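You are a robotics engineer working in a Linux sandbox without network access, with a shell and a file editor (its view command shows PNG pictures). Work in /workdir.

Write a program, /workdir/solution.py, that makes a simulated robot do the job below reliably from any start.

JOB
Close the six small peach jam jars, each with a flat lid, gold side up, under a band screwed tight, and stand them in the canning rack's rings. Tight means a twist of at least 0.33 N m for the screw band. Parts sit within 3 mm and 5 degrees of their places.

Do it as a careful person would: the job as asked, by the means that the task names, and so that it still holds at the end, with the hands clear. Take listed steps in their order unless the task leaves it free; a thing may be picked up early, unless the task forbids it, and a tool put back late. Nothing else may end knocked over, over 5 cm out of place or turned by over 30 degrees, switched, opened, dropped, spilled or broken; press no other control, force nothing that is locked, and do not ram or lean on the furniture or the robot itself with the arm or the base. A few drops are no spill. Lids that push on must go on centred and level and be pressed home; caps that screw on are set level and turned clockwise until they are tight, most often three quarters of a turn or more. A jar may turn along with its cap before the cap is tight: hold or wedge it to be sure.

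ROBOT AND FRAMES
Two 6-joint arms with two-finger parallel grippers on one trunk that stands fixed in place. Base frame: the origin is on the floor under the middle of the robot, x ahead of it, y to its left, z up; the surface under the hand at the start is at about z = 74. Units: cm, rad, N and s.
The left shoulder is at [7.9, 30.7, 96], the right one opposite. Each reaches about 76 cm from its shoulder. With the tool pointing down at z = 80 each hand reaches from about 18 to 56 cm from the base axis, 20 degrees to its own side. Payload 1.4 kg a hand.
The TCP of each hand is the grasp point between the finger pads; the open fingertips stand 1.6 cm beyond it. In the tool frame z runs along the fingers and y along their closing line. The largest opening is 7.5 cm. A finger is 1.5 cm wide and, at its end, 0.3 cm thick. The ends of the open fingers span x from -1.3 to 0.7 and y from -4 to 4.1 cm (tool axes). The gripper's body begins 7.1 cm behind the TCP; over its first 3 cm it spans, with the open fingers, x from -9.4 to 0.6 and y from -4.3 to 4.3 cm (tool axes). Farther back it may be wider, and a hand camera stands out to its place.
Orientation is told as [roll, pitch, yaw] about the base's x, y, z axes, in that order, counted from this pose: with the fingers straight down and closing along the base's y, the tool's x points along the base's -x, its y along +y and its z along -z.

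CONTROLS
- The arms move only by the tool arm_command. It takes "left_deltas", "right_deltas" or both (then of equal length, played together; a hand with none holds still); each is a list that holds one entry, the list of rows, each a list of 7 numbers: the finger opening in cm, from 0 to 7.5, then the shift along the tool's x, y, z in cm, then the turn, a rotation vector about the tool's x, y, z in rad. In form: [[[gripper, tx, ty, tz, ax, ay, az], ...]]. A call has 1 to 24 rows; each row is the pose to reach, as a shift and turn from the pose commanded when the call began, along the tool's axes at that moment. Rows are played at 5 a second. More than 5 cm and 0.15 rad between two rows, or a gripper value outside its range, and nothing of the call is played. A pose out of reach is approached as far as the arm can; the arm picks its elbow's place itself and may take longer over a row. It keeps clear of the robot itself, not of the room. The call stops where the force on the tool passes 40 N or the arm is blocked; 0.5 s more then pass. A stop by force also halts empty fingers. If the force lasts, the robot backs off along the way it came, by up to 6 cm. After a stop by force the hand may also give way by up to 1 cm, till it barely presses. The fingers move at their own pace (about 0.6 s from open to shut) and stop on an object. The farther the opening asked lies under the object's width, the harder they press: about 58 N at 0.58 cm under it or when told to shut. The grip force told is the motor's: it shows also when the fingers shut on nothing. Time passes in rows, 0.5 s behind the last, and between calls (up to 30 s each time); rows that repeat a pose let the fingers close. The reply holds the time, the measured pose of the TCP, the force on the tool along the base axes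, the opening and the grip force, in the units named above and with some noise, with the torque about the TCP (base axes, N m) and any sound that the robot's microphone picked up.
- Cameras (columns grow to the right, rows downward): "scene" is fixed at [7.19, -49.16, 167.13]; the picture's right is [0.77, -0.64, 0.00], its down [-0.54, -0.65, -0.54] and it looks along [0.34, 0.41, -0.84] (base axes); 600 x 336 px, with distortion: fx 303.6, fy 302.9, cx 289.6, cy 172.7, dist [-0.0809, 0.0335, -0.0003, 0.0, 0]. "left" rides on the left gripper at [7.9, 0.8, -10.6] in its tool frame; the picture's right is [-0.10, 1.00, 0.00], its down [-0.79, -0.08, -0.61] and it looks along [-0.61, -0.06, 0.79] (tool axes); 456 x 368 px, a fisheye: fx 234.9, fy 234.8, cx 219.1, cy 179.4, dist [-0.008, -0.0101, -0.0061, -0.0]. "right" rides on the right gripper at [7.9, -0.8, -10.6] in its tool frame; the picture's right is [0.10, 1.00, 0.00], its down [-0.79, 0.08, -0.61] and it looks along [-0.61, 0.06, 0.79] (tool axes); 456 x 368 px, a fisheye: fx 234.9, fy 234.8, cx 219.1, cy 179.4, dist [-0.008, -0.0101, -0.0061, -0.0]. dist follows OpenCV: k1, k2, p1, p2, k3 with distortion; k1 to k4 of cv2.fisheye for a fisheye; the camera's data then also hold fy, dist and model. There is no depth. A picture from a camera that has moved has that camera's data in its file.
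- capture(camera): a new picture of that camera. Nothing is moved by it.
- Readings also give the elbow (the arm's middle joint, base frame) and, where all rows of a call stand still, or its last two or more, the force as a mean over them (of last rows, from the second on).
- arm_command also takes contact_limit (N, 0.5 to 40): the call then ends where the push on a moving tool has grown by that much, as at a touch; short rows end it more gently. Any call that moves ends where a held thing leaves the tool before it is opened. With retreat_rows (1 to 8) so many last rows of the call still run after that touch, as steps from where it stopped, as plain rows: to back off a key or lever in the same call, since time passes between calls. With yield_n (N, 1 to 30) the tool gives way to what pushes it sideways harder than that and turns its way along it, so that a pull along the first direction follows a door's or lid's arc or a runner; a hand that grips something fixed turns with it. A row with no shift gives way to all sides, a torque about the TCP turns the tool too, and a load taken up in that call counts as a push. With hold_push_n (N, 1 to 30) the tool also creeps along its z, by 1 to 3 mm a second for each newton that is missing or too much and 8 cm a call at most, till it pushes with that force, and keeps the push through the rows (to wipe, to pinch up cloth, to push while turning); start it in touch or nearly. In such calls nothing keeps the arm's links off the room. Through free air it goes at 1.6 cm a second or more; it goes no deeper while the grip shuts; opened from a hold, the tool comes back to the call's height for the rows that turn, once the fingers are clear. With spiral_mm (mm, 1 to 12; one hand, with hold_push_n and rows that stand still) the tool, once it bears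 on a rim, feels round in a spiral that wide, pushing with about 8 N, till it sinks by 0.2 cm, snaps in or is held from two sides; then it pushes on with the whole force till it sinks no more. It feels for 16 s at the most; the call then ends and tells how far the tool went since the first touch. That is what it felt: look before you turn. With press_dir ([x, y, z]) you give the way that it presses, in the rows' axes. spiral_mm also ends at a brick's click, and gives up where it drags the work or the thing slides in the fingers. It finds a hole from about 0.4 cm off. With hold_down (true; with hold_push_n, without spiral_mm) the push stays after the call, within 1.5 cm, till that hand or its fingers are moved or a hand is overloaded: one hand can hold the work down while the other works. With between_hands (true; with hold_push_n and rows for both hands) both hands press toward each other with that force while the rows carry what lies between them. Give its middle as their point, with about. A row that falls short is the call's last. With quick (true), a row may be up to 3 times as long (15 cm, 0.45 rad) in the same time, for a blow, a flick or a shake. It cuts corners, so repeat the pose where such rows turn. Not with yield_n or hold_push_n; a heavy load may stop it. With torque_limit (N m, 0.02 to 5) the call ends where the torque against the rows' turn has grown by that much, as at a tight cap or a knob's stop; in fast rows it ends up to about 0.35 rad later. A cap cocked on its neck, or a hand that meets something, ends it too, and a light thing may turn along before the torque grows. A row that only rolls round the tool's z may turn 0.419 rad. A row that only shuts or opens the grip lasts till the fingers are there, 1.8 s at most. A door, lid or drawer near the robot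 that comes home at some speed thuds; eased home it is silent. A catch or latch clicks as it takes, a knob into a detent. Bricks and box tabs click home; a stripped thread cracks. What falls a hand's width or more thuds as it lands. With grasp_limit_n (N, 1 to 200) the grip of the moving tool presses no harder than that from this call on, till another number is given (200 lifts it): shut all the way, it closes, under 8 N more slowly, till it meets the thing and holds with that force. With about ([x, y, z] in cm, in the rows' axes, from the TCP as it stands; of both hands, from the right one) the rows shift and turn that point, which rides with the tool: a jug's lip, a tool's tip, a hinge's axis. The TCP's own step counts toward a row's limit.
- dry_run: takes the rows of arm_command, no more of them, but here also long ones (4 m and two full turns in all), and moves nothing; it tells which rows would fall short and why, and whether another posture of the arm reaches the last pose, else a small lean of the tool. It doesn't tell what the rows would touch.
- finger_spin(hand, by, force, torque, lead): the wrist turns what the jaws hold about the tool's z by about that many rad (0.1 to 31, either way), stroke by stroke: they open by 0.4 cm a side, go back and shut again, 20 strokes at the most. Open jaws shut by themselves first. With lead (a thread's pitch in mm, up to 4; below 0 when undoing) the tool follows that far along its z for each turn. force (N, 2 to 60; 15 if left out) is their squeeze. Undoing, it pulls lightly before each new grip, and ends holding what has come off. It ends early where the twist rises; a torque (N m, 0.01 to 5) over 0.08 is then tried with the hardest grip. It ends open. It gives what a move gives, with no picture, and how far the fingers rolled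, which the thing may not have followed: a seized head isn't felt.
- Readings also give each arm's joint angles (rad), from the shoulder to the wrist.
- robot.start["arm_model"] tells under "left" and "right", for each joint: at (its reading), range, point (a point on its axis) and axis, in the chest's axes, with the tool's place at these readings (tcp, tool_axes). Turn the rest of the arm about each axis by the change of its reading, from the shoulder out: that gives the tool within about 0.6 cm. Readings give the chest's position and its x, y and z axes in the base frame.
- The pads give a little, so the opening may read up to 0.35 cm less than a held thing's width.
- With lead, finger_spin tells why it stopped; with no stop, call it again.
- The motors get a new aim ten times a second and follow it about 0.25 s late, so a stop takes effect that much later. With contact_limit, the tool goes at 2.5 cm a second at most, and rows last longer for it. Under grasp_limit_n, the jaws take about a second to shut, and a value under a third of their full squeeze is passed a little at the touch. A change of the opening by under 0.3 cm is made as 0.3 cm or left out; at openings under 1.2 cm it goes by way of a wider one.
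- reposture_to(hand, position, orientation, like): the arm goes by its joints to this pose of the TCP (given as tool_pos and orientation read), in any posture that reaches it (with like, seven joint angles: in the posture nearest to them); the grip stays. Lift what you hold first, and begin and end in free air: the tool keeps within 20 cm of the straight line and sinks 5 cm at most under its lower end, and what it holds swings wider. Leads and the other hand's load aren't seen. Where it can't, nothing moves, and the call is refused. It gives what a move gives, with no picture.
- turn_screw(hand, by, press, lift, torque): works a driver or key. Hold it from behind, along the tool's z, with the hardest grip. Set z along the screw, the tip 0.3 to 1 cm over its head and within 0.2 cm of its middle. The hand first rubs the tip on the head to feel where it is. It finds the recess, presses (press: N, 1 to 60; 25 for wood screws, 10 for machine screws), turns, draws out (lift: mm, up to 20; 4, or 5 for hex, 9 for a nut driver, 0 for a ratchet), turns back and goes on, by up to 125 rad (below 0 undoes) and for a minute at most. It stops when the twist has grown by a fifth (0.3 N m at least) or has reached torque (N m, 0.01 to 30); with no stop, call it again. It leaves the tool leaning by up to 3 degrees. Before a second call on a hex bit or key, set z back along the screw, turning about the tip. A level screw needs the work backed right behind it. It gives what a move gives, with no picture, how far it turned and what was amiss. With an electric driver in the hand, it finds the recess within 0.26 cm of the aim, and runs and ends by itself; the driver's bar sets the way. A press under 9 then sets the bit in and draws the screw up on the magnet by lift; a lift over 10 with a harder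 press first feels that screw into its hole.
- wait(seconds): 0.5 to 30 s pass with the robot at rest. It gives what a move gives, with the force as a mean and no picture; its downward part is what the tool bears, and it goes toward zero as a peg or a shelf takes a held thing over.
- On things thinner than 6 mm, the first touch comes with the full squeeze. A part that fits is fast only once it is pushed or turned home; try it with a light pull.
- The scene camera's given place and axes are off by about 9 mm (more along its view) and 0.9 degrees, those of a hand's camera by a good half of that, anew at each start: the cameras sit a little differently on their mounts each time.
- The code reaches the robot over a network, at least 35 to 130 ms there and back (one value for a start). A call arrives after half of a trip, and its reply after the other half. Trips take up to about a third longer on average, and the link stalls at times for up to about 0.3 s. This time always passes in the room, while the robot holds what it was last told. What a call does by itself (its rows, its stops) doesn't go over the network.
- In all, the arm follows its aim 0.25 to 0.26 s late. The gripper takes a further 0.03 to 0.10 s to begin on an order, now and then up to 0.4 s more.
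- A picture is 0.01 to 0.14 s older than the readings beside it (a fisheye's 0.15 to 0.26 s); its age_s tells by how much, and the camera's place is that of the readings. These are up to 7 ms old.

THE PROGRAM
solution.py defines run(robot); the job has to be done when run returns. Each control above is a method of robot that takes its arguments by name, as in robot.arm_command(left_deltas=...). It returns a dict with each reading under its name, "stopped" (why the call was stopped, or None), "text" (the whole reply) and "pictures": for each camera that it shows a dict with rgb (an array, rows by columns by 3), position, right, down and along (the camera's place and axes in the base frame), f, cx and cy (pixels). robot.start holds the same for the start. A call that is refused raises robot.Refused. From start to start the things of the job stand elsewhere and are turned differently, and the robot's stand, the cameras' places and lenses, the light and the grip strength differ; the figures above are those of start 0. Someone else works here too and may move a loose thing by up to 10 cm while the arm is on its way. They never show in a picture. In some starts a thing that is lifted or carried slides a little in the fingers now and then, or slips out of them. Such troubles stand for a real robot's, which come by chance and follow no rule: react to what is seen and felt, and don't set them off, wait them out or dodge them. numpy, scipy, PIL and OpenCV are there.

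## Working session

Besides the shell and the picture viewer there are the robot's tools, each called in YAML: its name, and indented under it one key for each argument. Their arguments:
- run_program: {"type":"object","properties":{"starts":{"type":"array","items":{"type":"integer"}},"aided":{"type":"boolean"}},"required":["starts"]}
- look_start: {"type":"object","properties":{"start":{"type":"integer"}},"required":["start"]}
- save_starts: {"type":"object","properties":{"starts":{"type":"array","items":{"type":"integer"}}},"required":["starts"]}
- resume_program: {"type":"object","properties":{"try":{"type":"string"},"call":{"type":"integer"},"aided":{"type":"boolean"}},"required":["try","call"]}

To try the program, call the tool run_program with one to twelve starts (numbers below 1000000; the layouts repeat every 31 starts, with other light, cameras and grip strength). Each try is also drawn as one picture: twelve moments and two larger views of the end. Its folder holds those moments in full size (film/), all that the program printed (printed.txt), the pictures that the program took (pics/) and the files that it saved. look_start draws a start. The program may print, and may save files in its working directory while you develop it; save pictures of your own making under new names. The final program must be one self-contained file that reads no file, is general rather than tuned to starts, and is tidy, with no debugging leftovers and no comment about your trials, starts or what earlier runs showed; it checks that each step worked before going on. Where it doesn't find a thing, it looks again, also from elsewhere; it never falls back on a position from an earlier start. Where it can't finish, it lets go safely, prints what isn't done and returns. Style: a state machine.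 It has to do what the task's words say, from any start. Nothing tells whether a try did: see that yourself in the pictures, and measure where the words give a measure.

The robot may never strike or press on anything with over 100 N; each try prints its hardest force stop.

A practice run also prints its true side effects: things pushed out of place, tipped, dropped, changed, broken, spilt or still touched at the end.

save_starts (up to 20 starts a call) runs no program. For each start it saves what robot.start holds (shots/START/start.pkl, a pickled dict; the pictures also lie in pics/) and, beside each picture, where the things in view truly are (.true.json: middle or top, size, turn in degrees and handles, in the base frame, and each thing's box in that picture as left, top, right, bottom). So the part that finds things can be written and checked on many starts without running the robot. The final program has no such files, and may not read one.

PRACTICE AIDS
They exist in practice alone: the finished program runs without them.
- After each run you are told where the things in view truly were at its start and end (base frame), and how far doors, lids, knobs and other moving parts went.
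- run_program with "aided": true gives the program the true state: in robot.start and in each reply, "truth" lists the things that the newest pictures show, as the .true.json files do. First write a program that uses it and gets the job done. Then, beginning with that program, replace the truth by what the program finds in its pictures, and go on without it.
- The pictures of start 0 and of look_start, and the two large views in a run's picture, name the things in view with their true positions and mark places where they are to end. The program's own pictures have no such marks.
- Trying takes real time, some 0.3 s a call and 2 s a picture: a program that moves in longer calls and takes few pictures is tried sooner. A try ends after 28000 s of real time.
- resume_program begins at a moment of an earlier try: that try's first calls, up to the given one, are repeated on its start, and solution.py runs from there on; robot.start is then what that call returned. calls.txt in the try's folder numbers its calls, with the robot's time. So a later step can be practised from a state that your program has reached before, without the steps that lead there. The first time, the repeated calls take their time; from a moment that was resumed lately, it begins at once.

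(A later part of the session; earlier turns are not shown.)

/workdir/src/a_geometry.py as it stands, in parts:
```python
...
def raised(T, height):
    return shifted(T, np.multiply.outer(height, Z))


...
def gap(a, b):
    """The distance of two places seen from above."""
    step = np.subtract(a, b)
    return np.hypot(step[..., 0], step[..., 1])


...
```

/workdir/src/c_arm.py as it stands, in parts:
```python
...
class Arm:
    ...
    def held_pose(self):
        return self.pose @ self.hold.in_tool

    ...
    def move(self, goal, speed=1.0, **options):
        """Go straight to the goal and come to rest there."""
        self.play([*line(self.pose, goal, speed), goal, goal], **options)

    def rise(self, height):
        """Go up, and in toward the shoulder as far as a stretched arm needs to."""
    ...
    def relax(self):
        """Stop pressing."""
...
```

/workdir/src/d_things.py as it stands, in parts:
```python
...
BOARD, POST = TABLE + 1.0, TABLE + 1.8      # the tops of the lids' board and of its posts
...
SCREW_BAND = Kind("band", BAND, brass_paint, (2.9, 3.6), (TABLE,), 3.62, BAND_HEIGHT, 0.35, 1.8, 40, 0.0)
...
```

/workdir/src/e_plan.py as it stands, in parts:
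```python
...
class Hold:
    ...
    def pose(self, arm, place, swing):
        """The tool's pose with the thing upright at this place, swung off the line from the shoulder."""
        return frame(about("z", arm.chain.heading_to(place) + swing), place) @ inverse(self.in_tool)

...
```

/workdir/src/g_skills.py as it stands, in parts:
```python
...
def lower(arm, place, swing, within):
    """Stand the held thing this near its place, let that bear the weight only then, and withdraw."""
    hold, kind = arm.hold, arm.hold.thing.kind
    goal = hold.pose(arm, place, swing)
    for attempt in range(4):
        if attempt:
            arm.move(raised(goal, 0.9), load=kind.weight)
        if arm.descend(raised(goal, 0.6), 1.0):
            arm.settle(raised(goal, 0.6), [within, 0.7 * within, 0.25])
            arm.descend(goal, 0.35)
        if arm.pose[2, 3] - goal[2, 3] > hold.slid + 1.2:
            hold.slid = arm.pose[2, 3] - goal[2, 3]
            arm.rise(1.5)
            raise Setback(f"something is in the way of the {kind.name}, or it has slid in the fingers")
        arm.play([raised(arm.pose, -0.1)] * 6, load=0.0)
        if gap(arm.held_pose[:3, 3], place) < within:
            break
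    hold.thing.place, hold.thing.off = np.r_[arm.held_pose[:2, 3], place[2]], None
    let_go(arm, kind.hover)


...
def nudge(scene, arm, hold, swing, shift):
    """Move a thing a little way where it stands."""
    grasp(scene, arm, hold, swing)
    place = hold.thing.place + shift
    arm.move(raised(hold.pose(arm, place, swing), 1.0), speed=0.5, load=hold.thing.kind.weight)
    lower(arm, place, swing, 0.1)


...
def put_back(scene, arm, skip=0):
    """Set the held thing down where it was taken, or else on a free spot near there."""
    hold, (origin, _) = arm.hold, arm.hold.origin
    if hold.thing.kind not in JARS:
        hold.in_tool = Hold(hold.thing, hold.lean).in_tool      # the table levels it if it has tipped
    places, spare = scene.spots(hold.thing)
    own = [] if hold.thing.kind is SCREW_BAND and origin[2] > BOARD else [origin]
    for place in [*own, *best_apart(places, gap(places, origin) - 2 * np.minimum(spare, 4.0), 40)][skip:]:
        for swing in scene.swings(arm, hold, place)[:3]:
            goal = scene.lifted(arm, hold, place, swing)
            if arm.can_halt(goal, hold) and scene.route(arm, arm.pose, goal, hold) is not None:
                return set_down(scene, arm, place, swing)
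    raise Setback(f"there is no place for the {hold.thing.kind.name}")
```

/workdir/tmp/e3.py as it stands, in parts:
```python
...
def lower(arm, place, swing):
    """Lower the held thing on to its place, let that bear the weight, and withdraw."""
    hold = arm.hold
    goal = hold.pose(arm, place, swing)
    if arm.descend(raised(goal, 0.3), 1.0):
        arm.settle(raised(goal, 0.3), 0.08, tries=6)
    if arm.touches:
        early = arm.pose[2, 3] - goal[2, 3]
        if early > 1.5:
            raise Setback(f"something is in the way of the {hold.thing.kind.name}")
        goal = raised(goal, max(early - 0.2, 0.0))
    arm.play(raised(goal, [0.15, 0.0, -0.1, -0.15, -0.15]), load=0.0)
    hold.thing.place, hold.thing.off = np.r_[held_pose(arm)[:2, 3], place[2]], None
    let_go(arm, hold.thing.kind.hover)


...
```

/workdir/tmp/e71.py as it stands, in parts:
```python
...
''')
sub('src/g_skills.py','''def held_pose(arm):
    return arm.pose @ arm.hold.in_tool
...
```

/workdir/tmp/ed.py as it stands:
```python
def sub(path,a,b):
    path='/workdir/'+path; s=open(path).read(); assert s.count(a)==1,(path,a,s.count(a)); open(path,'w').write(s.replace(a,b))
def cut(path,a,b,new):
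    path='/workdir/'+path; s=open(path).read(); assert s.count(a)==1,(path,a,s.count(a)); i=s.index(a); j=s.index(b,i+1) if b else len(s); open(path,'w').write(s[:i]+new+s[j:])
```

```bash
cd /workdir; cat src/c_arm.py
```

```text
# ---------------------------------------------------------------- one arm

OPEN = 7.5
BASE_PITCH = -0.015      # the arms' feet usually stand tilted back by this much
FINGERTIPS = np.array([[0.63, -3.86, 1.12], [0.63, 3.86, 1.12]])    # their corners seen by the camera


class Setback(Exception):
    """A step did not work; the state machine looks again and decides anew."""


def strides(poses, speed, turn):
    """How many rows it takes from each pose to the next, at up to speed cm and turn rad a row."""
    steps = np.diff(poses, axis=0)
    return np.maximum(np.linalg.norm(steps[:, :3, 3], axis=1) / speed,
                      np.linalg.norm(steps[:, :3, :3], axis=(1, 2)) / np.sqrt(2) / turn) + 1e-6


def paced(way, speed):
    """Rows along a way (the pose for each share of it) that start and end gently, at up to speed cm a row."""
    cruise = int(np.ceil(6 * strides(way(np.linspace(0, 1, 7)), speed, 0.125).max()))
    paces = np.array([0.3, 0.7] + [1.0] * (cruise - 2) + [0.7, 0.3] if cruise > 1 else [0.6, 0.4])
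    return way(np.cumsum(paces) / paces.sum())


def line(A, B, speed):
    return paced(lambda share: between(A, B, share), speed)


class Arm:
    """An arm with its camera. Poses are true ones, as far as the calibration knows them."""

    def __init__(self, link, name):
        self.link, self.name = link, name
        start = link.reply
        self.chain = Chain(start["arm_model"][name], frame(np.array(start["chest axes"]).T, start["chest position"]))
        self.mount = self.read_mount = inverse(self.read_pose) @ Picture(start["pictures"][name]).read_pose
        self.hidden = None              # the pixels that the hand itself covers
        self.opening = OPEN
        self.load = 0.0                 # N, the weight that the hand bears
        self.aim = None                 # the commanded pose, while the hand presses
        self.hold = None
        self.rack_views, self.greys = [], []

    def reading(self, what):
        return self.link.reply[f"{self.name}_{what}"]

    @property
    def read_pose(self):
        R = Rotation.from_euler("xyz", self.reading("orientation")).as_matrix()
        return frame(R @ TOOL_DOWN, self.reading("tool_pos"))

    @property
    def joints(self):
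        return self.chain.read_joints(self.read_pose)

    @property
    def pose(self):
        return self.chain.true_pose(self.joints, self.load)

    @property
    def width(self):
        return self.reading("finger_gap")

    @property
    def force(self):
        """What the hand feels beside its load."""
        return self.reading("contact_force") + self.load * Z

    @property
    def touches(self):
        return self.force[2] > 5.5 or np.linalg.norm(self.force) > 12.0

    @property
    def held_pose(self):
        return self.pose @ self.hold.in_tool

    @property
    def unburdened(self):
        """Whether a lifted jar still stands on something, as its missing weight tells."""
        return self.load > 0 and self.force[2] > 2.4 and self.held_pose[2, 3] < TABLE + 5.5

    def can_halt(self, poses, hold):
        """Whether the arm can stand still with this load: the robot takes too long a lag for a blockage."""
        return self.chain.give(poses, hold.thing.kind.weight) < 4.6

    def look(self):
        time.sleep(0.5)                 # pictures are older than the readings, so the arm must have come to rest
        picture = Picture(self.link.call("capture", camera=self.name)["pictures"][self.name], hidden=self.hidden)
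        picture.joints = self.chain.read_joints(picture.read_pose @ inverse(self.read_mount))
        picture.tool = self.chain.true_pose(picture.joints, self.load)
        picture.pose = picture.tool @ self.mount
        return picture

    def sweep(self, A, B, speed):
        """Rows from A to B on which all joints move evenly."""
        chain = self.chain
        a, b = chain.read_joints(inverse(chain.base) @ np.array([A, B]))
        return paced(lambda share: chain.base @ chain.read_pose(a + np.outer(share, b - a)), speed)

    def play(self, poses, push=None, twist=0.0, load=None, **limit):
        """Follow the poses row by row; tells whether the given limit ended the move.

        The soft joints are aimed beyond the poses, so that they bear the load (N) and the fingertips press
        straight down with push (N, one number or one for each pose) and twist clockwise (N m)."""
        chain, poses = self.chain, np.array(poses)
        if not chain.reaches(poses, margin=-0.1, bend=0.02).all():
            raise Setback(f"a pose is out of the {self.name} arm's reach")
        origin = chain.aim(self.joints, -self.load) if self.aim is None else self.aim
        loads = np.interp(np.arange(len(poses)), [-1, min(3, len(poses) - 1)],
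                          [self.load, self.load if load is None else load])
        aims = chain.aim(chain.true_joints(poses, loads), (0.0 if push is None else push) - loads, twist)
        aims = np.array([origin, *aims])
        counts = np.ceil(strides(aims, 4.5, 0.14))
        aims = np.vstack([between(A, B, np.arange(1, n + 1) / n) for A, B, n in zip(aims, aims[1:], counts)])
        self.aim, self.load = None, loads[-1]
        for first in range(0, len(aims), 24):
            part = aims[first:first + 24]
            steps = inverse(origin) @ part
            if self.rows(np.c_[steps[:, :3, 3], rotvec(steps[:, :3, :3])], **limit):
                return True
            if push is not None and "out of reach" in self.link.reply["text"]:
                raise Setback(f"the {self.name} arm cannot press there")
            origin = part[-1]
        if np.linalg.norm((self.pose - poses[-1])[:3, 3]) > (4.0 if "out of reach" in self.link.reply["text"] else 7.0):
            raise Setback(f"the {self.name} arm has fallen short")
        self.aim = None if push is None else origin
        return False

    def rows(self, rows, **options):
        rows = [[float(v) for v in (self.opening, *row)] for row in rows]
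        reply = self.link.call("arm_command", **{f"{self.name}_deltas": [rows]}, **options)
        stopped = reply["stopped"]
        if stopped and not ("torque_limit" in options and "torque" in stopped):
            raise Setback(stopped)
        return bool(stopped)

    def move(self, goal, speed=1.0, **options):
        """Go straight to the goal and come to rest there."""
        self.play([*line(self.pose, goal, speed), goal, goal], **options)

    def rise(self, height):
        """Go up, and in toward the shoulder as far as a stretched arm needs to."""
        heading = about("z", self.chain.heading_to(self.pose[:3, 3]))[:, 0]
        goals = shifted(self.pose, height * Z - np.outer([0.0, 0.7, 1.4, 2.1], heading))
        goal = next(iter(goals[self.chain.bend(goals) > 0.45]), goals[-1])
        for _ in range(3):
            self.move(goal)
            if self.pose[2, 3] > goal[2, 3] - 1.0:
                break

    def is_at(self, goal, within):
        """Whether the hand, or the foot of what it holds, is this near the goal: forward, sideways and up."""
        point = np.zeros(3) if self.hold is None else self.hold.in_tool[:3, 3]
        error = np.array([np.cross(goal[:3, 1], Z), goal[:3, 1], Z]) @ apply(goal - self.pose, point)
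        return np.all(np.abs(error) < within) and np.linalg.norm(rotvec(goal[:3, :3] @ self.pose[:3, :3].T)) < 0.015

    def settle(self, goal, within, tries=4):
        """Creep to the goal until the hand is there, or touches something."""
        for _ in range(tries):
            if self.is_at(goal, within) or self.touches:
                break
            self.move(goal)

    def descend(self, goal, step):
        """Go straight down in short steps, each of which mends the drift of the last; tells whether the way was free."""
        height = self.pose[2, 3] - goal[2, 3]
        for rest in np.linspace(height, 0, max(int(np.ceil(height / step)), 1) + 1)[1:]:
            self.move(raised(goal, rest), 0.6)
            if self.touches:
                return False
        return True

    def relax(self):
        """Stop pressing."""
        if self.aim is not None:
            self.play([self.pose] * 2, push=0.0)
            self.aim = None
        for _ in range(5):
            if self.force[2] > 5.5:
                self.rise(0.5)

    def grip(self, opening, force=200):
        self.opening = opening
        self.rows(np.zeros((2, 6)), grasp_limit_n=force)

    # ---- calibration on the rack's grid of holes

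    def note_rack(self, picture):
        """Keep what a picture tells of the camera's pose over the rack's grid."""
        self.greys.append(picture.bright)
        found = find_holes(picture)
        if found is None:
            return None
        pixels, cells, turn = found
        holes = np.c_[cells * HOLE_PITCH, np.zeros(len(cells))]
        R = rot([0, 0, turn])
        guess = inverse(frame(R, np.mean(picture.on_plane(pixels, PLATE) - holes @ R.T, axis=0))) @ picture.pose

        def moved(x):
            return guess @ frame(rot(x[3:]), x[:3])

        fit = least_squares(lambda x: (picture.image_of(apply(inverse(moved(x)), holes)) - pixels).ravel(),
                            np.zeros(6), loss="soft_l1", f_scale=0.3)
        if np.median(np.abs(fit.fun)) > 0.25:
            return None
        camera = moved(fit.x)
        self.rack_views.append((picture.joints, camera, holes))
        return apply(picture.pose @ inverse(camera), holes)

    def calibrate(self, picture):
        """Fit the joints' offsets, the base and the camera's mount; returns the rack's pose, or None."""
        grey = np.median(self.greys, axis=0)
        tips = find_fingertips(grey, picture.image_of(apply(inverse(self.read_mount), FINGERTIPS)))
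        chain, views = self.chain, self.rack_views
        joints, cameras = (np.array([view[k] for view in views]) for k in (0, 1))
        prior = np.r_[np.radians([0.3, 0.4, 2.5, 2.0, 2.5]), [0.5] * 3, [0.007] * 3, 0.6, 0.004, 0.008, 9, 9, 1]
        first = chain.true_pose(views[0][0]) @ self.mount @ inverse(views[0][1])
        first = frame(rot([0, 0, rotvec(first[:3, :3])[2]]), [*first[:2, 3], PLATE])

        def adopt(x):
            chain.offsets = np.r_[0.0, x[:5]]
            self.mount = frame(rot(x[8:11]) @ self.read_mount[:3, :3], self.read_mount[:3, 3] + x[5:8])
            R = rot([x[12], x[13] + BASE_PITCH, 0])
            chain.base = frame(R, chain.shoulder - R @ chain.shoulder + x[11] * Z)
            return frame(rot([0, 0, x[16]]) @ first[:3, :3], first[:3, 3] + [x[14], x[15], 0])

        def align(grid):
            """For each view, the whole steps and quarter turns that lay its holes on the common grid."""
            shifts = []
            for q, camera, holes in views:
                seen = inverse(grid) @ chain.true_pose(q) @ self.mount @ inverse(camera)
                R = rot([0, 0, np.round(rotvec(seen[:3, :3])[2] / (np.pi / 2)) * np.pi / 2])
                middle = holes.mean(axis=0)
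                steps = np.round((apply(seen, middle) - R @ middle) / HOLE_PITCH) * [1, 1, 0]
                shifts.append(frame(R, steps * HOLE_PITCH))
            return shifts

        def errors(x, shifts, trust):
            grid = adopt(x)
            E = inverse(chain.true_pose(joints)) @ grid @ np.array(shifts) @ cameras @ inverse(self.mount)
            misses = np.c_[trust * E[:, :3, 3] / 0.06, rotvec(E[:, :3, :3]) / 0.002].ravel()
            fingers = (picture.image_of(apply(inverse(self.mount), FINGERTIPS)) - tips).ravel() / 0.25
            return np.concatenate([misses, fingers, x / prior])

        x = np.zeros(len(prior))
        for trust in (0.0, 0.3, 1.0):
            shifts = align(adopt(x))
            fit = least_squares(errors, x, args=(shifts, trust), loss="soft_l1", f_scale=2, x_scale=prior, max_nfev=12)
            x = fit.x
        self.misfit = float(np.sqrt(np.mean(fit.fun[:-len(prior)] ** 2)))
        self.hidden = gripper_mask(grey, tips)
        grid = adopt(x)
        rack = rack_in_grid(np.vstack([apply(shift, view[2]) for view, shift in zip(views, shifts)]))
        return None if rack is None or self.misfit > 2.5 else grid @ rack


def gripper_mask(grey, tips):
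    """The pixels that the open hand hides, from the median of its pictures."""
    u, v = np.round(tips.mean(axis=0)).astype(int)
    level = (np.median(grey[v + 130:v + 170, u - 40:u + 40]) + np.median(grey[v - 60:v + 40, u - 30:u + 30])) / 2
    dark = grey < level
    dark[:int(tips[:, 1].min()) - 4] = False
    dark[v + 135:] = True
    _, labels = cv2.connectedComponents(dark.astype(np.uint8))
    return cv2.dilate((labels == labels[-1, u]).astype(np.uint8), np.ones((5, 5), np.uint8)) > 0


def rack_in_grid(holes):
    """The rack's pose in a grid of which these holes were seen, or None if they leave it open."""
    cells = np.round(holes[:, :2] / HOLE_PITCH).astype(int)
    options = []
    for size, turn in ((HOLE_COUNT, 0.0), (HOLE_COUNT[::-1], np.pi / 2)):
        middle = np.median(cells, axis=0).astype(int) - size // 2
        for step in np.ndindex(13, 13):
            low = middle + np.array(step) - 6
            inside = np.all((cells >= low) & (cells < low + size), axis=1).sum()
            options.append((inside, *(low + (size - 1) / 2) * HOLE_PITCH, turn))
    (count, x, y, turn), (second, *_) = sorted(options, reverse=True)[:2]
    return frame(rot([0, 0, turn]), [x, y, 0]) if count >= second + 3 and count > 0.9 * len(cells) else None


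class Link:
    """The robot, with its newest readings."""

    def __init__(self, robot):
        self.robot, self.reply = robot, dict(robot.start)

    def call(self, control, **arguments):
        try:
            reply = getattr(self.robot, control)(**arguments)
        except self.robot.Refused as refusal:
            raise Setback(f"{control} was refused: {refusal}") from None
        self.reply.update(reply)
        return reply
```

```bash
cd /workdir; grep -n "CENTRED" -B3 -A6 src/d_things.py | head -80; cat tmp/offs.py; python3 tmp/offs.py 029_start0 029_start1 029_start10 029_start13 029_start15 029_start16 029_start17 029_start19 | tail -120
```

```text
2-
3-BOARD, POST = TABLE + 1.0, TABLE + 1.8      # the tops of the lids' board and of its posts
4-LEDGE, LEDGE_LEVELS = 16.5, (80.0, 86.5)    # the plate that bears the arms may reach over the table
5:CENTRED = 0.17                              # a jar this near its ring's middle is left alone
6-CELL = 0.4
7-AREA = np.stack(np.meshgrid(np.arange(10, 90, CELL), np.arange(-68, 86, CELL), [0.0], indexing="ij"), -1)[:, :, 0]
8-
9-
10-def jam_paint(picture):
11-    return ramp(picture.colour, 0.25, 0.45) * ramp(picture.redness, 0.36, 0.44)
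--
63-
64-    @property
65-    def centred(self):
66:        return self.off is not None and np.hypot(*self.off[:2]) < CENTRED
67-
68-
69-def suggestions(picture, kind, foot):
70-    """The places where the picture's colours suggest a thing of this kind."""
71-    level = foot + kind.shape.outline[-1][0, 2]
72-    points = AREA + [0, 0, level]
import re,sys,numpy as np
np.set_printoptions(precision=2,suppress=True,linewidth=200)
A=[]
for run in sys.argv[1:]:
    L=open(f'runs/{run}/trace.txt').read().split('\n'); rows=[]; arm=None
    for i,l in enumerate(L):
        m=re.match(r'\d+ STAND_IN_RACK (\w+).* lean ([-\d.]+)',l)
        if m: arm=m.group(1)[0]
        m=re.search(r'(\d+) OFF \[(.*?)\] true-est \[(.*?)\]',l)
        if m:
            o,t=(np.array(m.group(k).split(),float)[:2] for k in (2,3)); rows.append((arm,o,t,'None' in L[i-1])); A.append([arm=='l',*o,*t])
    print(run,' '.join(f"{a}{'!' if n else ''}{np.hypot(*o):.2f}/{np.hypot(*t):.2f}" for a,o,t,n in rows),'bias',np.mean([t-o for _,o,t,_ in rows],0),'sd',np.std([t-o for _,o,t,_ in rows],0))
A=np.array(A)
for l in (1,0):
    B=A[A[:,0]==l]; print(l,len(B),'mean err',(B[:,3:]-B[:,1:3]).mean(0),'sd',(B[:,3:]-B[:,1:3]).std(0),'true mean',B[:,3:].mean(0),'sd',B[:,3:].std(0))
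029_start0 r0.08/0.04 l0.26/0.20 l0.13/0.24 l0.05/0.03 l0.12/0.23 l0.23/0.29 l0.14/0.29 r0.23/0.32 r0.07/0.04 bias [0.02 0.07] sd [0.08 0.05]
029_start1 l0.23/0.18 l0.20/0.22 l0.21/0.18 l0.28/0.35 l0.09/0.13 l0.34/0.26 l0.23/0.31 l0.54/0.48 l0.13/0.21 l0.49/0.33 l0.22/0.27 l0.28/0.19 l0.12/0.18 l0.16/0.10 l0.43/0.39 l0.13/0.12 l0.60/0.46 l0.34/0.27 l0.02/0.13 bias [ 0.06 -0.02] sd [0.06 0.06]
029_start10 l0.09/0.21 l0.54/0.52 l0.08/0.08 l0.37/0.49 l0.18/0.22 l0.07/0.13 l0.41/0.37 l0.19/0.18 l0.10/0.13 l0.29/0.27 l0.09/0.10 l0.21/0.08 l0.08/0.15 bias [-0.02 -0.  ] sd [0.06 0.06]
029_start13 l0.21/0.01 l0.19/0.16 l0.13/0.21 l0.09/0.22 l0.28/0.15 l0.07/0.05 l0.22/0.18 l0.29/0.19 l0.29/0.29 l0.20/0.42 l0.07/0.29 l0.49/0.79 l0.11/0.24 l0.09/0.37 l0.12/0.36 bias [0.09 0.06] sd [0.04 0.2 ]
029_start15 l0.18/0.13 l0.09/0.13 l0.05/0.07 l0.10/0.04 l0.09/0.10 l0.05/0.03 l0.18/0.10 l0.11/0.06 bias [ 0.03 -0.04] sd [0.04 0.04]
029_start16 r0.11/0.05 l0.09/0.11 r0.44/0.42 r0.21/0.14 r0.07/0.14 l0.21/0.30 l0.17/0.11 r0.24/0.32 r0.13/0.20 r0.21/0.18 r0.05/0.11 bias [ 0.02 -0.01] sd [0.06 0.05]
029_start17 l0.31/0.29 l0.10/0.17 l0.45/0.44 l0.31/0.31 l0.12/0.13 r0.19/0.28 r0.12/0.05 l0.17/0.18 r0.15/0.20 r0.17/0.21 r0.08/0.10 bias [-0.04 -0.01] sd [0.05 0.04]
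029_start19 l0.19/0.15 l0.13/0.08 r0.22/0.26 r0.05/0.14 l0.48/0.53 l0.18/0.12 l0.16/0.10 r0.19/0.22 r0.10/0.23 r0.12/0.24 r0.21/0.27 r0.13/0.08 bias [-0.06 -0.04] sd [0.05 0.05]
1 75 mean err [0.03 0.01] sd [0.07 0.11] true mean [-0.06  0.12] sd [0.16 0.16]
0 23 mean err [-0.03 -0.02] sd [0.07 0.06] true mean [-0.11 -0.04] sd [0.13 0.12]
```

```bash
cd /workdir; cat > tmp/p.py <<'EOF'
from ed import *
sub('src/g_skills.py', """        if arm.pose[2, 3] - goal[2, 3] > hold.slid + 1.2:
            hold.slid = arm.pose[2, 3] - goal[2, 3]
            arm.rise(1.5)
""", """        early = arm.pose[2, 3] - goal[2, 3]
        if early > hold.slid + 1.2:
            hold.slid = early
            arm.rise(1.5)
""")
sub('src/g_skills.py', """        if gap(arm.held_pose[:3, 3], place) < within:
            break
    hold.thing.place, hold.thing.off = np.r_[arm.held_pose[:2, 3], place[2]], None
""", """        if gap(arm.held_pose[:3, 3], place) < within or early > 0.7:
            break
    hold.thing.place, hold.thing.off = np.r_[arm.held_pose[:2, 3], place[2]], None
    arm.relax()
""")
sub('src/g_skills.py', "arm.move(raised(hold.pose(arm, place, swing), 1.0), speed=0.5, load=hold.thing.kind.weight)", "arm.move(raised(hold.pose(arm, place, swing), 0.6), speed=0.3, load=hold.thing.kind.weight)")
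sub('src/g_skills.py', "own = [] if hold.thing.kind is SCREW_BAND and origin[2] > BOARD else [origin]", "own = [] if hold.slid or (hold.thing.kind is SCREW_BAND and origin[2] > BOARD) else [origin]")
EOF
cd tmp && python3 p.py; cd ..; cat src/e_plan.py
```

```text
# ---------------------------------------------------------------- planning grips and ways

COUNT = 6
RING_TOP = TABLE + 3.2
TABLE_SPACE = (45.0, 0.0), 100.0, TABLE + 11.5      # a column that holds all the things, wherever they are
RINGS = np.array([[x, y, RACK_FLOOR - PLATE] for x in (-9.65, 0.0, 9.65) for y in (-4.8, 4.8)])
HOLD = np.array([-0.3, 0.0, 0.75])          # a held thing's axis goes through this point of the tool,
LID_HOLD = np.array([0.1, 0.0, 1.35])       # and a lid's through this one
PRESS = 8.0                                 # N, on a band while it finds its thread
TIP_CORNERS = np.array([[0.65, 0.0, 1.6], [-1.0, 0.0, 1.6]])
SIGHT = np.array([-0.26, 0.0, 0.966])       # the middle of the camera's clear view, in the tool's axes,
SIGHT_PAST = np.array([-0.14, 0.0, 0.99])   # and of its view past a held thing
LEANS = (0.3, 0.45, 0.15, 0.6, 0.75, 0.0, 0.9, 1.05, 1.2, -0.15, -0.3, -0.45, -0.6)
SWINGS = np.array([0.0, 0.25, -0.25, 0.5, -0.5, 0.8, -0.8, 1.1, -1.1, 1.45, -1.45, 1.8, -1.8])
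LEAST_BEND, EASY_BEND = 0.3, 0.9            # of the elbow: a stretched arm moves and feels less exactly
FULL_STROKE = np.linspace(1.9, -1.9, 20)


def hand_points():
    """Points on the open hand with its wrist and camera, in the tool's frame."""
    points = [(x, 0.0, -12.4) for x in (0.0, 2.0, 4.0, 6.0)]
    points += product((6.9, 9.7), (-2.2, 0.0, 2.2), (-13.7, -10.8))
    for z, back, side in ((1.6, -1.0, 4.1), (0.0, -2.3, 4.3), (-2.0, -3.9, 4.7), (-3.5, -5.4, 5.4),
                          (-5.0, -9.4, 7.2), (-7.0, -9.4, 7.2), (-9.0, -9.4, 4.5)):
        across = (-side, side) if z > -4 else np.linspace(-side, side, 5)
        points += product(np.linspace(back, 0.65, int((0.65 - back) / 2.5) + 2), across, [z])
    wrist = [circle(r, z, 8) - [4.4, 0, 0] for r, z in ((3, -13), (3, -17), (3.5, -21), (4.5, -25), (4.5, -29))]
    return np.vstack([points, *wrist])


HAND = hand_points()
LEEWAY = np.minimum(0.05 + 0.15 * (1.6 - HAND[:, 2]), 0.9)


def ledge_room(points, ledge):
    return np.maximum(points[..., 0] - ledge, np.abs(points[..., 2] - np.mean(LEDGE_LEVELS)) - np.ptp(LEDGE_LEVELS) / 2)


class Hold:
    """A thing and its pose in the tool's frame."""

    def __init__(self, thing, lean, tip=None):
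        self.thing, self.lean = thing, lean
        R = tool_axes(0.0, lean)
        if tip is None:
            tip = thing.kind.tip if thing.place[2] > BOARD else max(thing.kind.tip, 0.1)
        point = LID_HOLD if thing.kind is FLAT_LID and lean > 0 else HOLD
        self.in_tool = frame(R.T, point + R[2] * (min((TIP_CORNERS - point) @ R[2]) - tip))
        self.origin = None              # the place and the swing at which it was taken
        self.slid = 0.0                 # how much lower it may hang

    def pose(self, arm, place, swing):
        """The tool's pose with the thing upright at this place, swung off the line from the shoulder."""
        return frame(about("z", arm.chain.heading_to(place) + swing), place) @ inverse(self.in_tool)

    @property
    def points(self):
        kind = self.thing.kind
        return apply(self.in_tool, np.vstack([circle(kind.radius, z, 12) for z in np.linspace(0, kind.height, 3)]))


@dataclass
class Move:
    """A plan to carry a thing to a place."""
    arm: Arm
    hold: Hold
    pick: float         # the tool's swing where it takes the thing
    place: np.ndarray
    drop: float         # and where it puts it


def covered_kind(known, looks_banded, spare_bands):
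    """How far on a covered jar is. A band is hard to tell from afar, so the number of loose ones must agree."""
    if known is OPEN_JAR or (known is BANDED_JAR and not looks_banded and spare_bands > 0):
        return LIDDED_JAR
    return BANDED_JAR if known is LIDDED_JAR and looks_banded and spare_bands < 0 else known


class Scene:
    """What stands on the table and round it, and the free ways between."""

    def __init__(self):
        self.rack, self.ledge = upright([60.0, 8.0, PLATE]), LEDGE      # until they are measured
        self.things = []
        self.lost = []                  # jars that the last survey has missed
        self.posts = []
        self.barriers = []              # upright columns to keep out of: place, radius and top
        self.footholds = []             # every place where a thing has stood: the table is there

    def of(self, *kinds):
        return [thing for thing in self.things if thing.kind in kinds]

    @property
    def rings(self):
        return apply(self.rack, RINGS)

    def ring_at(self, place):
        return next((ring for ring in self.rings if gap(ring, place) < 2.0), None)

    def standing(self, place):
        """The place at the nearest of the levels on which things stand there."""
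        levels = np.array([TABLE if self.ring_at(place) is None else RACK_FLOOR, POST, TABLE + LID_SEAT])
        return np.r_[place[:2], levels[np.argmin(np.abs(levels - place[2]))]]

    @property
    def front(self):
        """From this x on, a carried thing is surely over the table."""
        return min((mark[0] for mark in self.footholds + self.posts), default=0.0) - 1.0

    def update(self, known, seen):
        """Take over what a survey has found, with what is known of those things."""
        jars = [thing for thing in seen if thing.kind in JARS][:COUNT]
        spare_bands = sum(thing.kind is SCREW_BAND for thing in seen) - sum(old.kind in JARS[:2] for old in known)
        for thing in sorted(seen, key=lambda thing: min((gap(thing.place, old.place) for old in known), default=0)):
            alike = [old for old in known if old.kind is thing.kind or (old.kind in JARS and thing.kind in JARS)]
            old = min(alike, key=lambda old: gap(old.place, thing.place), default=None)
            if old is None or gap(old.place, thing.place) > 12.0:
                old = Thing(BANDED_JAR if thing.kind is CLOSED_JAR else thing.kind, thing.place)
            known = [other for other in known if other is not old]
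            if thing.kind in JARS[1:]:
                thing.kind = covered_kind(old.kind, thing.kind is CLOSED_JAR, spare_bands)
            thing.troubles, thing.off = old.troubles, old.off if gap(old.place, thing.place) < 0.8 else None
        for jar in jars:
            jar.place[2] = TABLE if self.ring_at(jar.place) is None else RACK_FLOOR
        self.things, self.lost = jars, [old for old in known if old.kind in JARS][:COUNT - len(jars)]
        for kind, count in self.needs().items():
            self.things += [thing for thing in seen if thing.kind is kind][:count]
        for thing in self.things:
            marks = self.posts if thing.place[2] > BOARD else self.footholds
            if all(gap(thing.place, mark) > 3.0 for mark in marks):
                marks.append(thing.place)

    def needs(self):
        """How many loose lids and bands there must be."""
        return {FLAT_LID: COUNT - len(self.of(*JARS[1:])), SCREW_BAND: COUNT - len(self.of(*JARS[2:]))}

    @property
    def complete(self):
        return len(self.of(*JARS)) == COUNT and all(len(self.of(kind)) >= count for kind, count in self.needs().items())

    @contextmanager
    def keeping_out(self, place, radius, top):
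        self.barriers.append((place, radius, top))
        try:
            yield
        finally:
            self.barriers.pop()

    @contextmanager
    def supposing(self, thing, place, kind=None):
        """For planning ahead: the scene with one thing elsewhere, or further on."""
        before = thing.place, thing.kind
        thing.place, thing.kind = place, kind or thing.kind
        try:
            yield
        finally:
            thing.place, thing.kind = before

    def room(self, points, without=None, floor=True):
        """How far each point is from the nearest obstacle, but for the thing left out."""
        x, y, z = np.moveaxis(points, -1, 0).copy()
        along, across, _ = np.moveaxis(np.abs(apply(inverse(self.rack), points)), -1, 0)
        rack = np.minimum(np.maximum(along - 14.2, across - 9.2), np.maximum(along - 17, across - 4))
        room = np.minimum.reduce([
            np.maximum(rack, z - RING_TOP),
            ledge_room(points, self.ledge),
            np.maximum(np.interp(y, *self.back()) + 0.4 * (z - TABLE) - x, np.abs(y - self.rack[1, 3]) - 38),
            z - TABLE + (0 if floor else 99)])
        columns = [(thing.place, thing.radius, thing.top[2]) for thing in self.things if thing is not without]
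        columns += [(post, 6.3, BOARD) for post in self.posts] + [((6, side), 6.4, 106.0) for side in (-30, 30)]
        low, high = np.array([[x.min(), y.min(), z.min()], [x.max(), y.max(), z.max()]]) + [[-3], [3]]
        for (u, v, *_), radius, top in columns + self.barriers:
            if low[2] < top and low[0] - radius < u < high[0] + radius and low[1] - radius < v < high[1] + radius:
                room = np.minimum(room, np.maximum(np.sqrt((x - u) ** 2 + (y - v) ** 2) - radius, z - top))
        return room

    def back(self):
        """For each y, the x up to which the table is free: the card stands behind the rack and the things."""
        ys = np.arange(-60.0, 80.0, 2.0)
        marks = np.array([self.rack[:3, 3], *self.footholds, *self.posts])
        behind_things = np.where(np.abs(ys[:, None] - marks[:, 1]) < 11, marks[:, 0] + 6.0, 0).max(axis=1)
        return ys, np.maximum(behind_things, self.rack[0, 3] + np.abs(self.rack[0, :2]) @ [16.0, 9.2] + 5.5)

    def allows(self, arm, poses, without=None, margin=0.0, bend=LEAST_BEND, push=0.0):
        """For each run of poses: whether the arm reaches them all and the hand touches nothing there.

        The robot also refuses aims that lie in its own body, as they may while the hand presses."""
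        good = arm.chain.reaches(poses, bend=bend).all(axis=-1)
        if good.any():
            poses = poses[good].reshape(-1, 4, 4)
            free = self.room(apply(poses, HAND), without) >= LEEWAY + margin
            free &= ledge_room(apply(arm.chain.aim(arm.chain.true_joints(poses), push), HAND), LEDGE) > 0.1 * push
            good[good] = free.reshape(good.sum(), -1).all(axis=1)
        return good

    def swings(self, arm, hold, place, **demands):
        """The swings at which the hand can come down to hold a thing at this place, and lift it."""
        heights = np.linspace(0, max(self.lift(place), hold.thing.kind.hover) + 0.8, 3)
        poses = np.stack([raised(hold.pose(arm, place, SWINGS), height) for height in heights], axis=1)
        return list(SWINGS[self.allows(arm, poses, hold.thing, **demands)])

    def lead(self, arm, hold, swing):
        """How far in front of a band, or behind it, the fingers can come down: they only just span its middle."""
        goal, kind = hold.pose(arm, hold.thing.place, swing), hold.thing.kind
        leads = np.outer([2.5, 2.0, -3.2, 1.5, 0.0] if kind.radius > 3.5 else [0.0], np.cross(goal[:3, 1], Z))
        ways = shifted(goal, leads[:, None] + np.outer([kind.hover + 0.5, kind.height - kind.tip - 0.6], Z))
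        return next(iter(leads[self.allows(arm, ways, hold.thing, bend=0.55)]), leads[-1])

    def stroke(self, arm, hold, place, without, height=0.0, **demands):
        """The longest clockwise run of swings through which the hand can turn what it holds at this place."""
        poses = hold.pose(arm, place, FULL_STROKE)
        good = self.allows(arm, np.stack([poses, raised(poses, height)], axis=1), without, **demands)
        runs = np.split(np.arange(len(good)), np.flatnonzero(~good))
        return max((list(FULL_STROKE[run[good[run]]]) for run in runs), key=len)

    def lifted(self, arm, hold, place, swing):
        """The pose at which a thing is just clear of its place, and of the ledge."""
        forward = max(0.0, self.ledge + hold.thing.kind.radius + 1.8 - place[0])
        return shifted(hold.pose(arm, place, swing), [forward, 0.0, self.lift(place)])

    def lift(self, place):
        return 2.5 if self.ring_at(place) is None else RING_TOP + 1.3 - RACK_FLOOR

    def clearance(self, poses, ends, hold, spare=1.8):
        """For each pose of a way: whether the hand and its load have room to spare, and whether they at least pass."""
        points, load = (HAND, None) if hold is None else (np.vstack([HAND, hold.points]), hold.thing)
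        least, room = (self.room(apply(T, points), load).min(axis=-1) for T in (ends, poses))
        travelled = np.linalg.norm(poses[..., None, :3, 3] - ends[:, :3, 3], axis=-1)
        return [room + 0.15 >= np.minimum(wish, spare) for wish in ((least + 0.15 * travelled).min(axis=-1), least.min())]

    def low_route(self, arm, start, goal, hold):
        """The rows that carry a jar close over the table, round the other jars rather than over them, or None."""
        chain, jar, ends = arm.chain, hold.thing, np.array([start, goal])
        held = ends @ hold.in_tool
        places = held[:, :3, 3]
        if jar.kind not in JARS or places[:, 2].max() > RING_TOP + 2.5 or gap(*places) < 3.0:
            return None
        swings = np.angle((held[:, 0, 0] + 1j * held[:, 1, 0]) / np.exp(1j * chain.heading_to(places)))

        def poses_at(spots):
            behind, ahead = gap(spots, places[0]), gap(spots, places[1])
            return hold.pose(arm, spots, (swings[0] * ahead + swings[1] * behind) / (ahead + behind))

        cells = AREA[::4, ::4] + (RING_TOP + 1.8) * Z
        free = (cells[..., 0] > self.front) & chain.reaches(poses_at(cells), margin=0.2)
        free |= gap(cells[:, :, None], places).min(axis=-1) < 3.0
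        costs = np.full(free.shape, np.inf)
        low, high = (self.clearance(poses_at(cells[free] + rise * Z), ends, hold)[0] for rise in (0.0, 7.5))
        costs[free] = np.select([low, high], [1.0, 8.0], 60.0)
        path = cheapest_path(cells, costs + 2 * ramp(self.room(cells + 6 * Z, jar), 7.5, 5.0), *places)
        if path is None:
            return None
        levels, run = np.arange(2.5, 17.0, 0.5), np.r_[0, np.cumsum(gap(path[1:], path[:-1]))]
        path[:, 2] = TABLE
        roomy = self.clearance(poses_at(path[:, None] + levels[:, None] * Z), ends, hold)[0]
        needs = np.where(roomy, levels[0], levels + 0.5).max(axis=1)
        path[:, 2] += np.max(needs - 0.8 * np.maximum(np.abs(run - run[:, None]) - 2.0, 0), axis=1)

        def way(share):
            return poses_at(np.stack([np.interp(share * run[-1], run, values) for values in path.T], axis=-1))

        first, last = way(np.array([0.0, 1.0]))
        rows = np.vstack([line(start, first, 1.5), paced(way, 2.0), line(last, goal, 1.5)])
        passable = chain.reaches(rows, 0.02, 0.15) & self.clearance(rows, ends, hold, 1.3)[1]
        return rows if passable.all() and roomy[:, -1].all() else None

    def route(self, arm, start, goal, hold=None):
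        """The rows of the lowest free way over the things from start to goal, or None."""
        chain, ends = arm.chain, np.array([start, goal])
        heavy = hold is not None and hold.thing.kind in JARS
        radii = chain.distance_to(ends[:, :3, 3])

        def over(T, level, limit):
            """T at this level, drawn in to this radius and leant forward as far as the reach demands."""
            out, radius = (T[:3, 3] - chain.shoulder) * [1, 1, 0], chain.distance_to(T[:3, 3])
            place = [*(chain.shoulder + out * np.clip(radius, 23, limit) / radius)[:2], level]
            leans = np.outer(np.arange(0.0, 0.35 if heavy else 0.8, 0.1), np.cross(out, Z) / radius)
            poses = frame(Rotation.from_rotvec(leans).as_matrix() @ T[:3, :3], place)
            return next(iter(poses[chain.reaches(poses, margin=0.02, bend=0.2)]), None)

        def straight_up(T, level):
            """A load is raised and lowered straight, so that it would fall back on its place if it slipped."""
            poses = raised(T, np.linspace(level - T[2, 3], 0, 8) if hold else [0.0])
            return next(iter(poses[chain.reaches(poses, margin=0.02, bend=0.2)]), T)

        makeshifts = []
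        for rise, limit in [(None, 99), *product((0, 3, 6, 9, 12, 16), (99, 60, 52, 44, 36))]:
            if radii.max() < limit < 99:
                continue
            marks, level = [start, goal], ends[:, 2, 3].max() + (rise or 0)
            if rise is not None:
                marks[1:1] = straight_up(start, level), *(over(T, level, limit) for T in ends), straight_up(goal, level)
                if any(T is None for T in marks):
                    continue
            marks = [A for A, B in zip(marks, marks[1:]) if A is start or np.linalg.norm((B - A)[:3, 3]) > 0.5] + [goal]
            marks[1:-1] = [T for T in marks[1:-1] if np.linalg.norm((T - start)[:3, 3]) > 0.5]
            rows = np.vstack([arm.sweep(A, B, 2.5 if heavy else 3.5) for A, B in zip(marks, marks[1:])])
            roomy, passable = map(all, self.clearance(rows, ends, hold))
            over_table = hold is None or rows[:, 0, 3].min() > min(self.front, *ends[:, 0, 3]) - 1.0
            if roomy and over_table:
                return rows
            if passable:
                makeshifts.append((not roomy, not over_table, len(makeshifts), rows))
        return min(makeshifts)[-1] if makeshifts else None

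    def viewpoints(self, arm, thing, distance, axes):
        """Free poses from which the camera sees the thing's top unhidden; those with the given axes first."""
        lean, swing = np.array(sorted(product(LEANS, SWINGS), key=lambda wish: abs(wish[0] - 0.1) + 0.4 * abs(wish[1]))).T
        R = np.repeat([*axes, *tool_axes(arm.chain.heading_to(thing.place) + swing, lean)], 2, axis=0)
        sights = np.outer(np.resize([distance, distance + 7], len(R)), SIGHT_PAST if arm.hold else SIGHT) + arm.mount[:3, 3]
        poses = frame(R, thing.top - np.einsum("nij,nj->ni", R, sights))
        for T in poses[arm.chain.reaches(poses)]:
            rays = np.linspace(thing.top + circle(2.5, 0, 6), apply(T, arm.mount[:3, 3]), 20)[3:]
            if self.allows(arm, T[None, None], margin=1.2)[0] and self.room(rays, thing).min() > 0:
                yield T

    def spots(self, thing):
        """Free places on the table for a thing, with the room to spare round it."""
        low, high = np.min(self.footholds + self.posts, axis=0), np.max(self.footholds + self.posts, axis=0)
        low[0] = min(low[0], self.rack[0, 3] - np.abs(self.rack[0, :2]) @ [14.0, 9.2] + 3.0)
        xs, ys = np.arange(low[0] - 0.5, high[0], 1.0), np.arange(low[1], high[1], 1.0)
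        places = np.stack(np.meshgrid(xs, ys, [TABLE]), -1).reshape(-1, 3)
        spare = np.minimum(self.room(places - 9 * Z, thing, floor=False), places[:, 0] - self.ledge) - thing.kind.radius
        return places[spare > 1.0], spare[spare > 1.0]

    def moves(self, arms, thing, places):
        """For each of these places in turn, the handiest move of the thing to it, if one of the arms can manage it.

        After trouble with the thing, the move is done another way."""
        def handy(arm, hold, place):
            swings = np.array(self.swings(arm, hold, place))
            poses = raised(hold.pose(arm, place, swings), 4.0)
            stretch = np.maximum(EASY_BEND - arm.chain.bend(poses), 0)
            return sorted(zip(0.6 * np.abs(swings) + 2.5 * stretch + 0.5 * ~arm.can_halt(poses, hold), swings))[:3]

        grips = [(arm, hold, handy(arm, hold, thing.place)) for arm, hold in product(arms, [Hold(thing, lean) for lean in LEANS])]
        grips = [grip for grip in grips if grip[2]]
        ideal = 0.3 if thing.kind in JARS else 0.0      # flat things are measured best from straight above
        for place in places if grips else ():
            options = [(a + b + abs(hold.lean - ideal) + 0.2 * arms.index(arm), Move(arm, hold, pick, place, drop))
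                       for arm, hold, picks in grips for (a, pick), (b, drop) in product(picks, handy(arm, hold, place))]
            best = (move for _, move in sorted(options, key=lambda option: option[0])[:20])
            yield from list(islice(filter(self.has_route, best), 1 + thing.troubles % 4))[-1:]

    def has_route(self, move):
        arm, hold = move.arm, move.hold
        ends = self.lifted(arm, hold, hold.thing.place, move.pick), self.lifted(arm, hold, move.place, move.drop)
        return self.route(arm, *ends, hold) is not None


def cheapest_path(cells, costs, start, goal):
    """A smooth line from start to goal through a grid of cells that cost this much to cross, or None."""
    here, there = (np.unravel_index(np.argmin(gap(cells, end)), costs.shape) for end in (start, goal))
    steps, totals = np.hypot(*np.mgrid[-1:2, -1:2]), np.full(costs.shape, np.inf)
    totals[there] = 0.0
    for _ in range(2 * max(costs.shape)):
        totals = np.minimum(totals, grey_erosion(totals, structure=-steps) + costs - 1)
    if np.isinf(totals[here]):
        return None
    path, totals = [start], np.pad(totals, 1, constant_values=np.inf)
    while here != there:
        around = totals[here[0]:here[0] + 3, here[1]:here[1] + 3] + np.where(steps > 0, steps, np.inf)
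        here = tuple(np.add(here, np.unravel_index(np.argmin(around), (3, 3))) - 1)
        path.append(goal if here == there else cells[here])
    chord = np.linspace(start, goal, len(path))
    bow = gaussian_filter1d(np.vstack([-(path - chord)[:0:-1], path - chord, -(path - chord)[-2::-1]]), 1.5, axis=0)
    return chord + bow[len(path) - 1:2 * len(path) - 1]


def best_apart(places, costs, count, apart=3.0):
    """The cheapest places that are not too near each other."""
    for _ in range(count):
        if not np.isfinite(costs).any():
            return
        place = places[np.argmin(costs)]
        costs = np.where(gap(places, place) < apart, np.inf, costs)
        yield place
```

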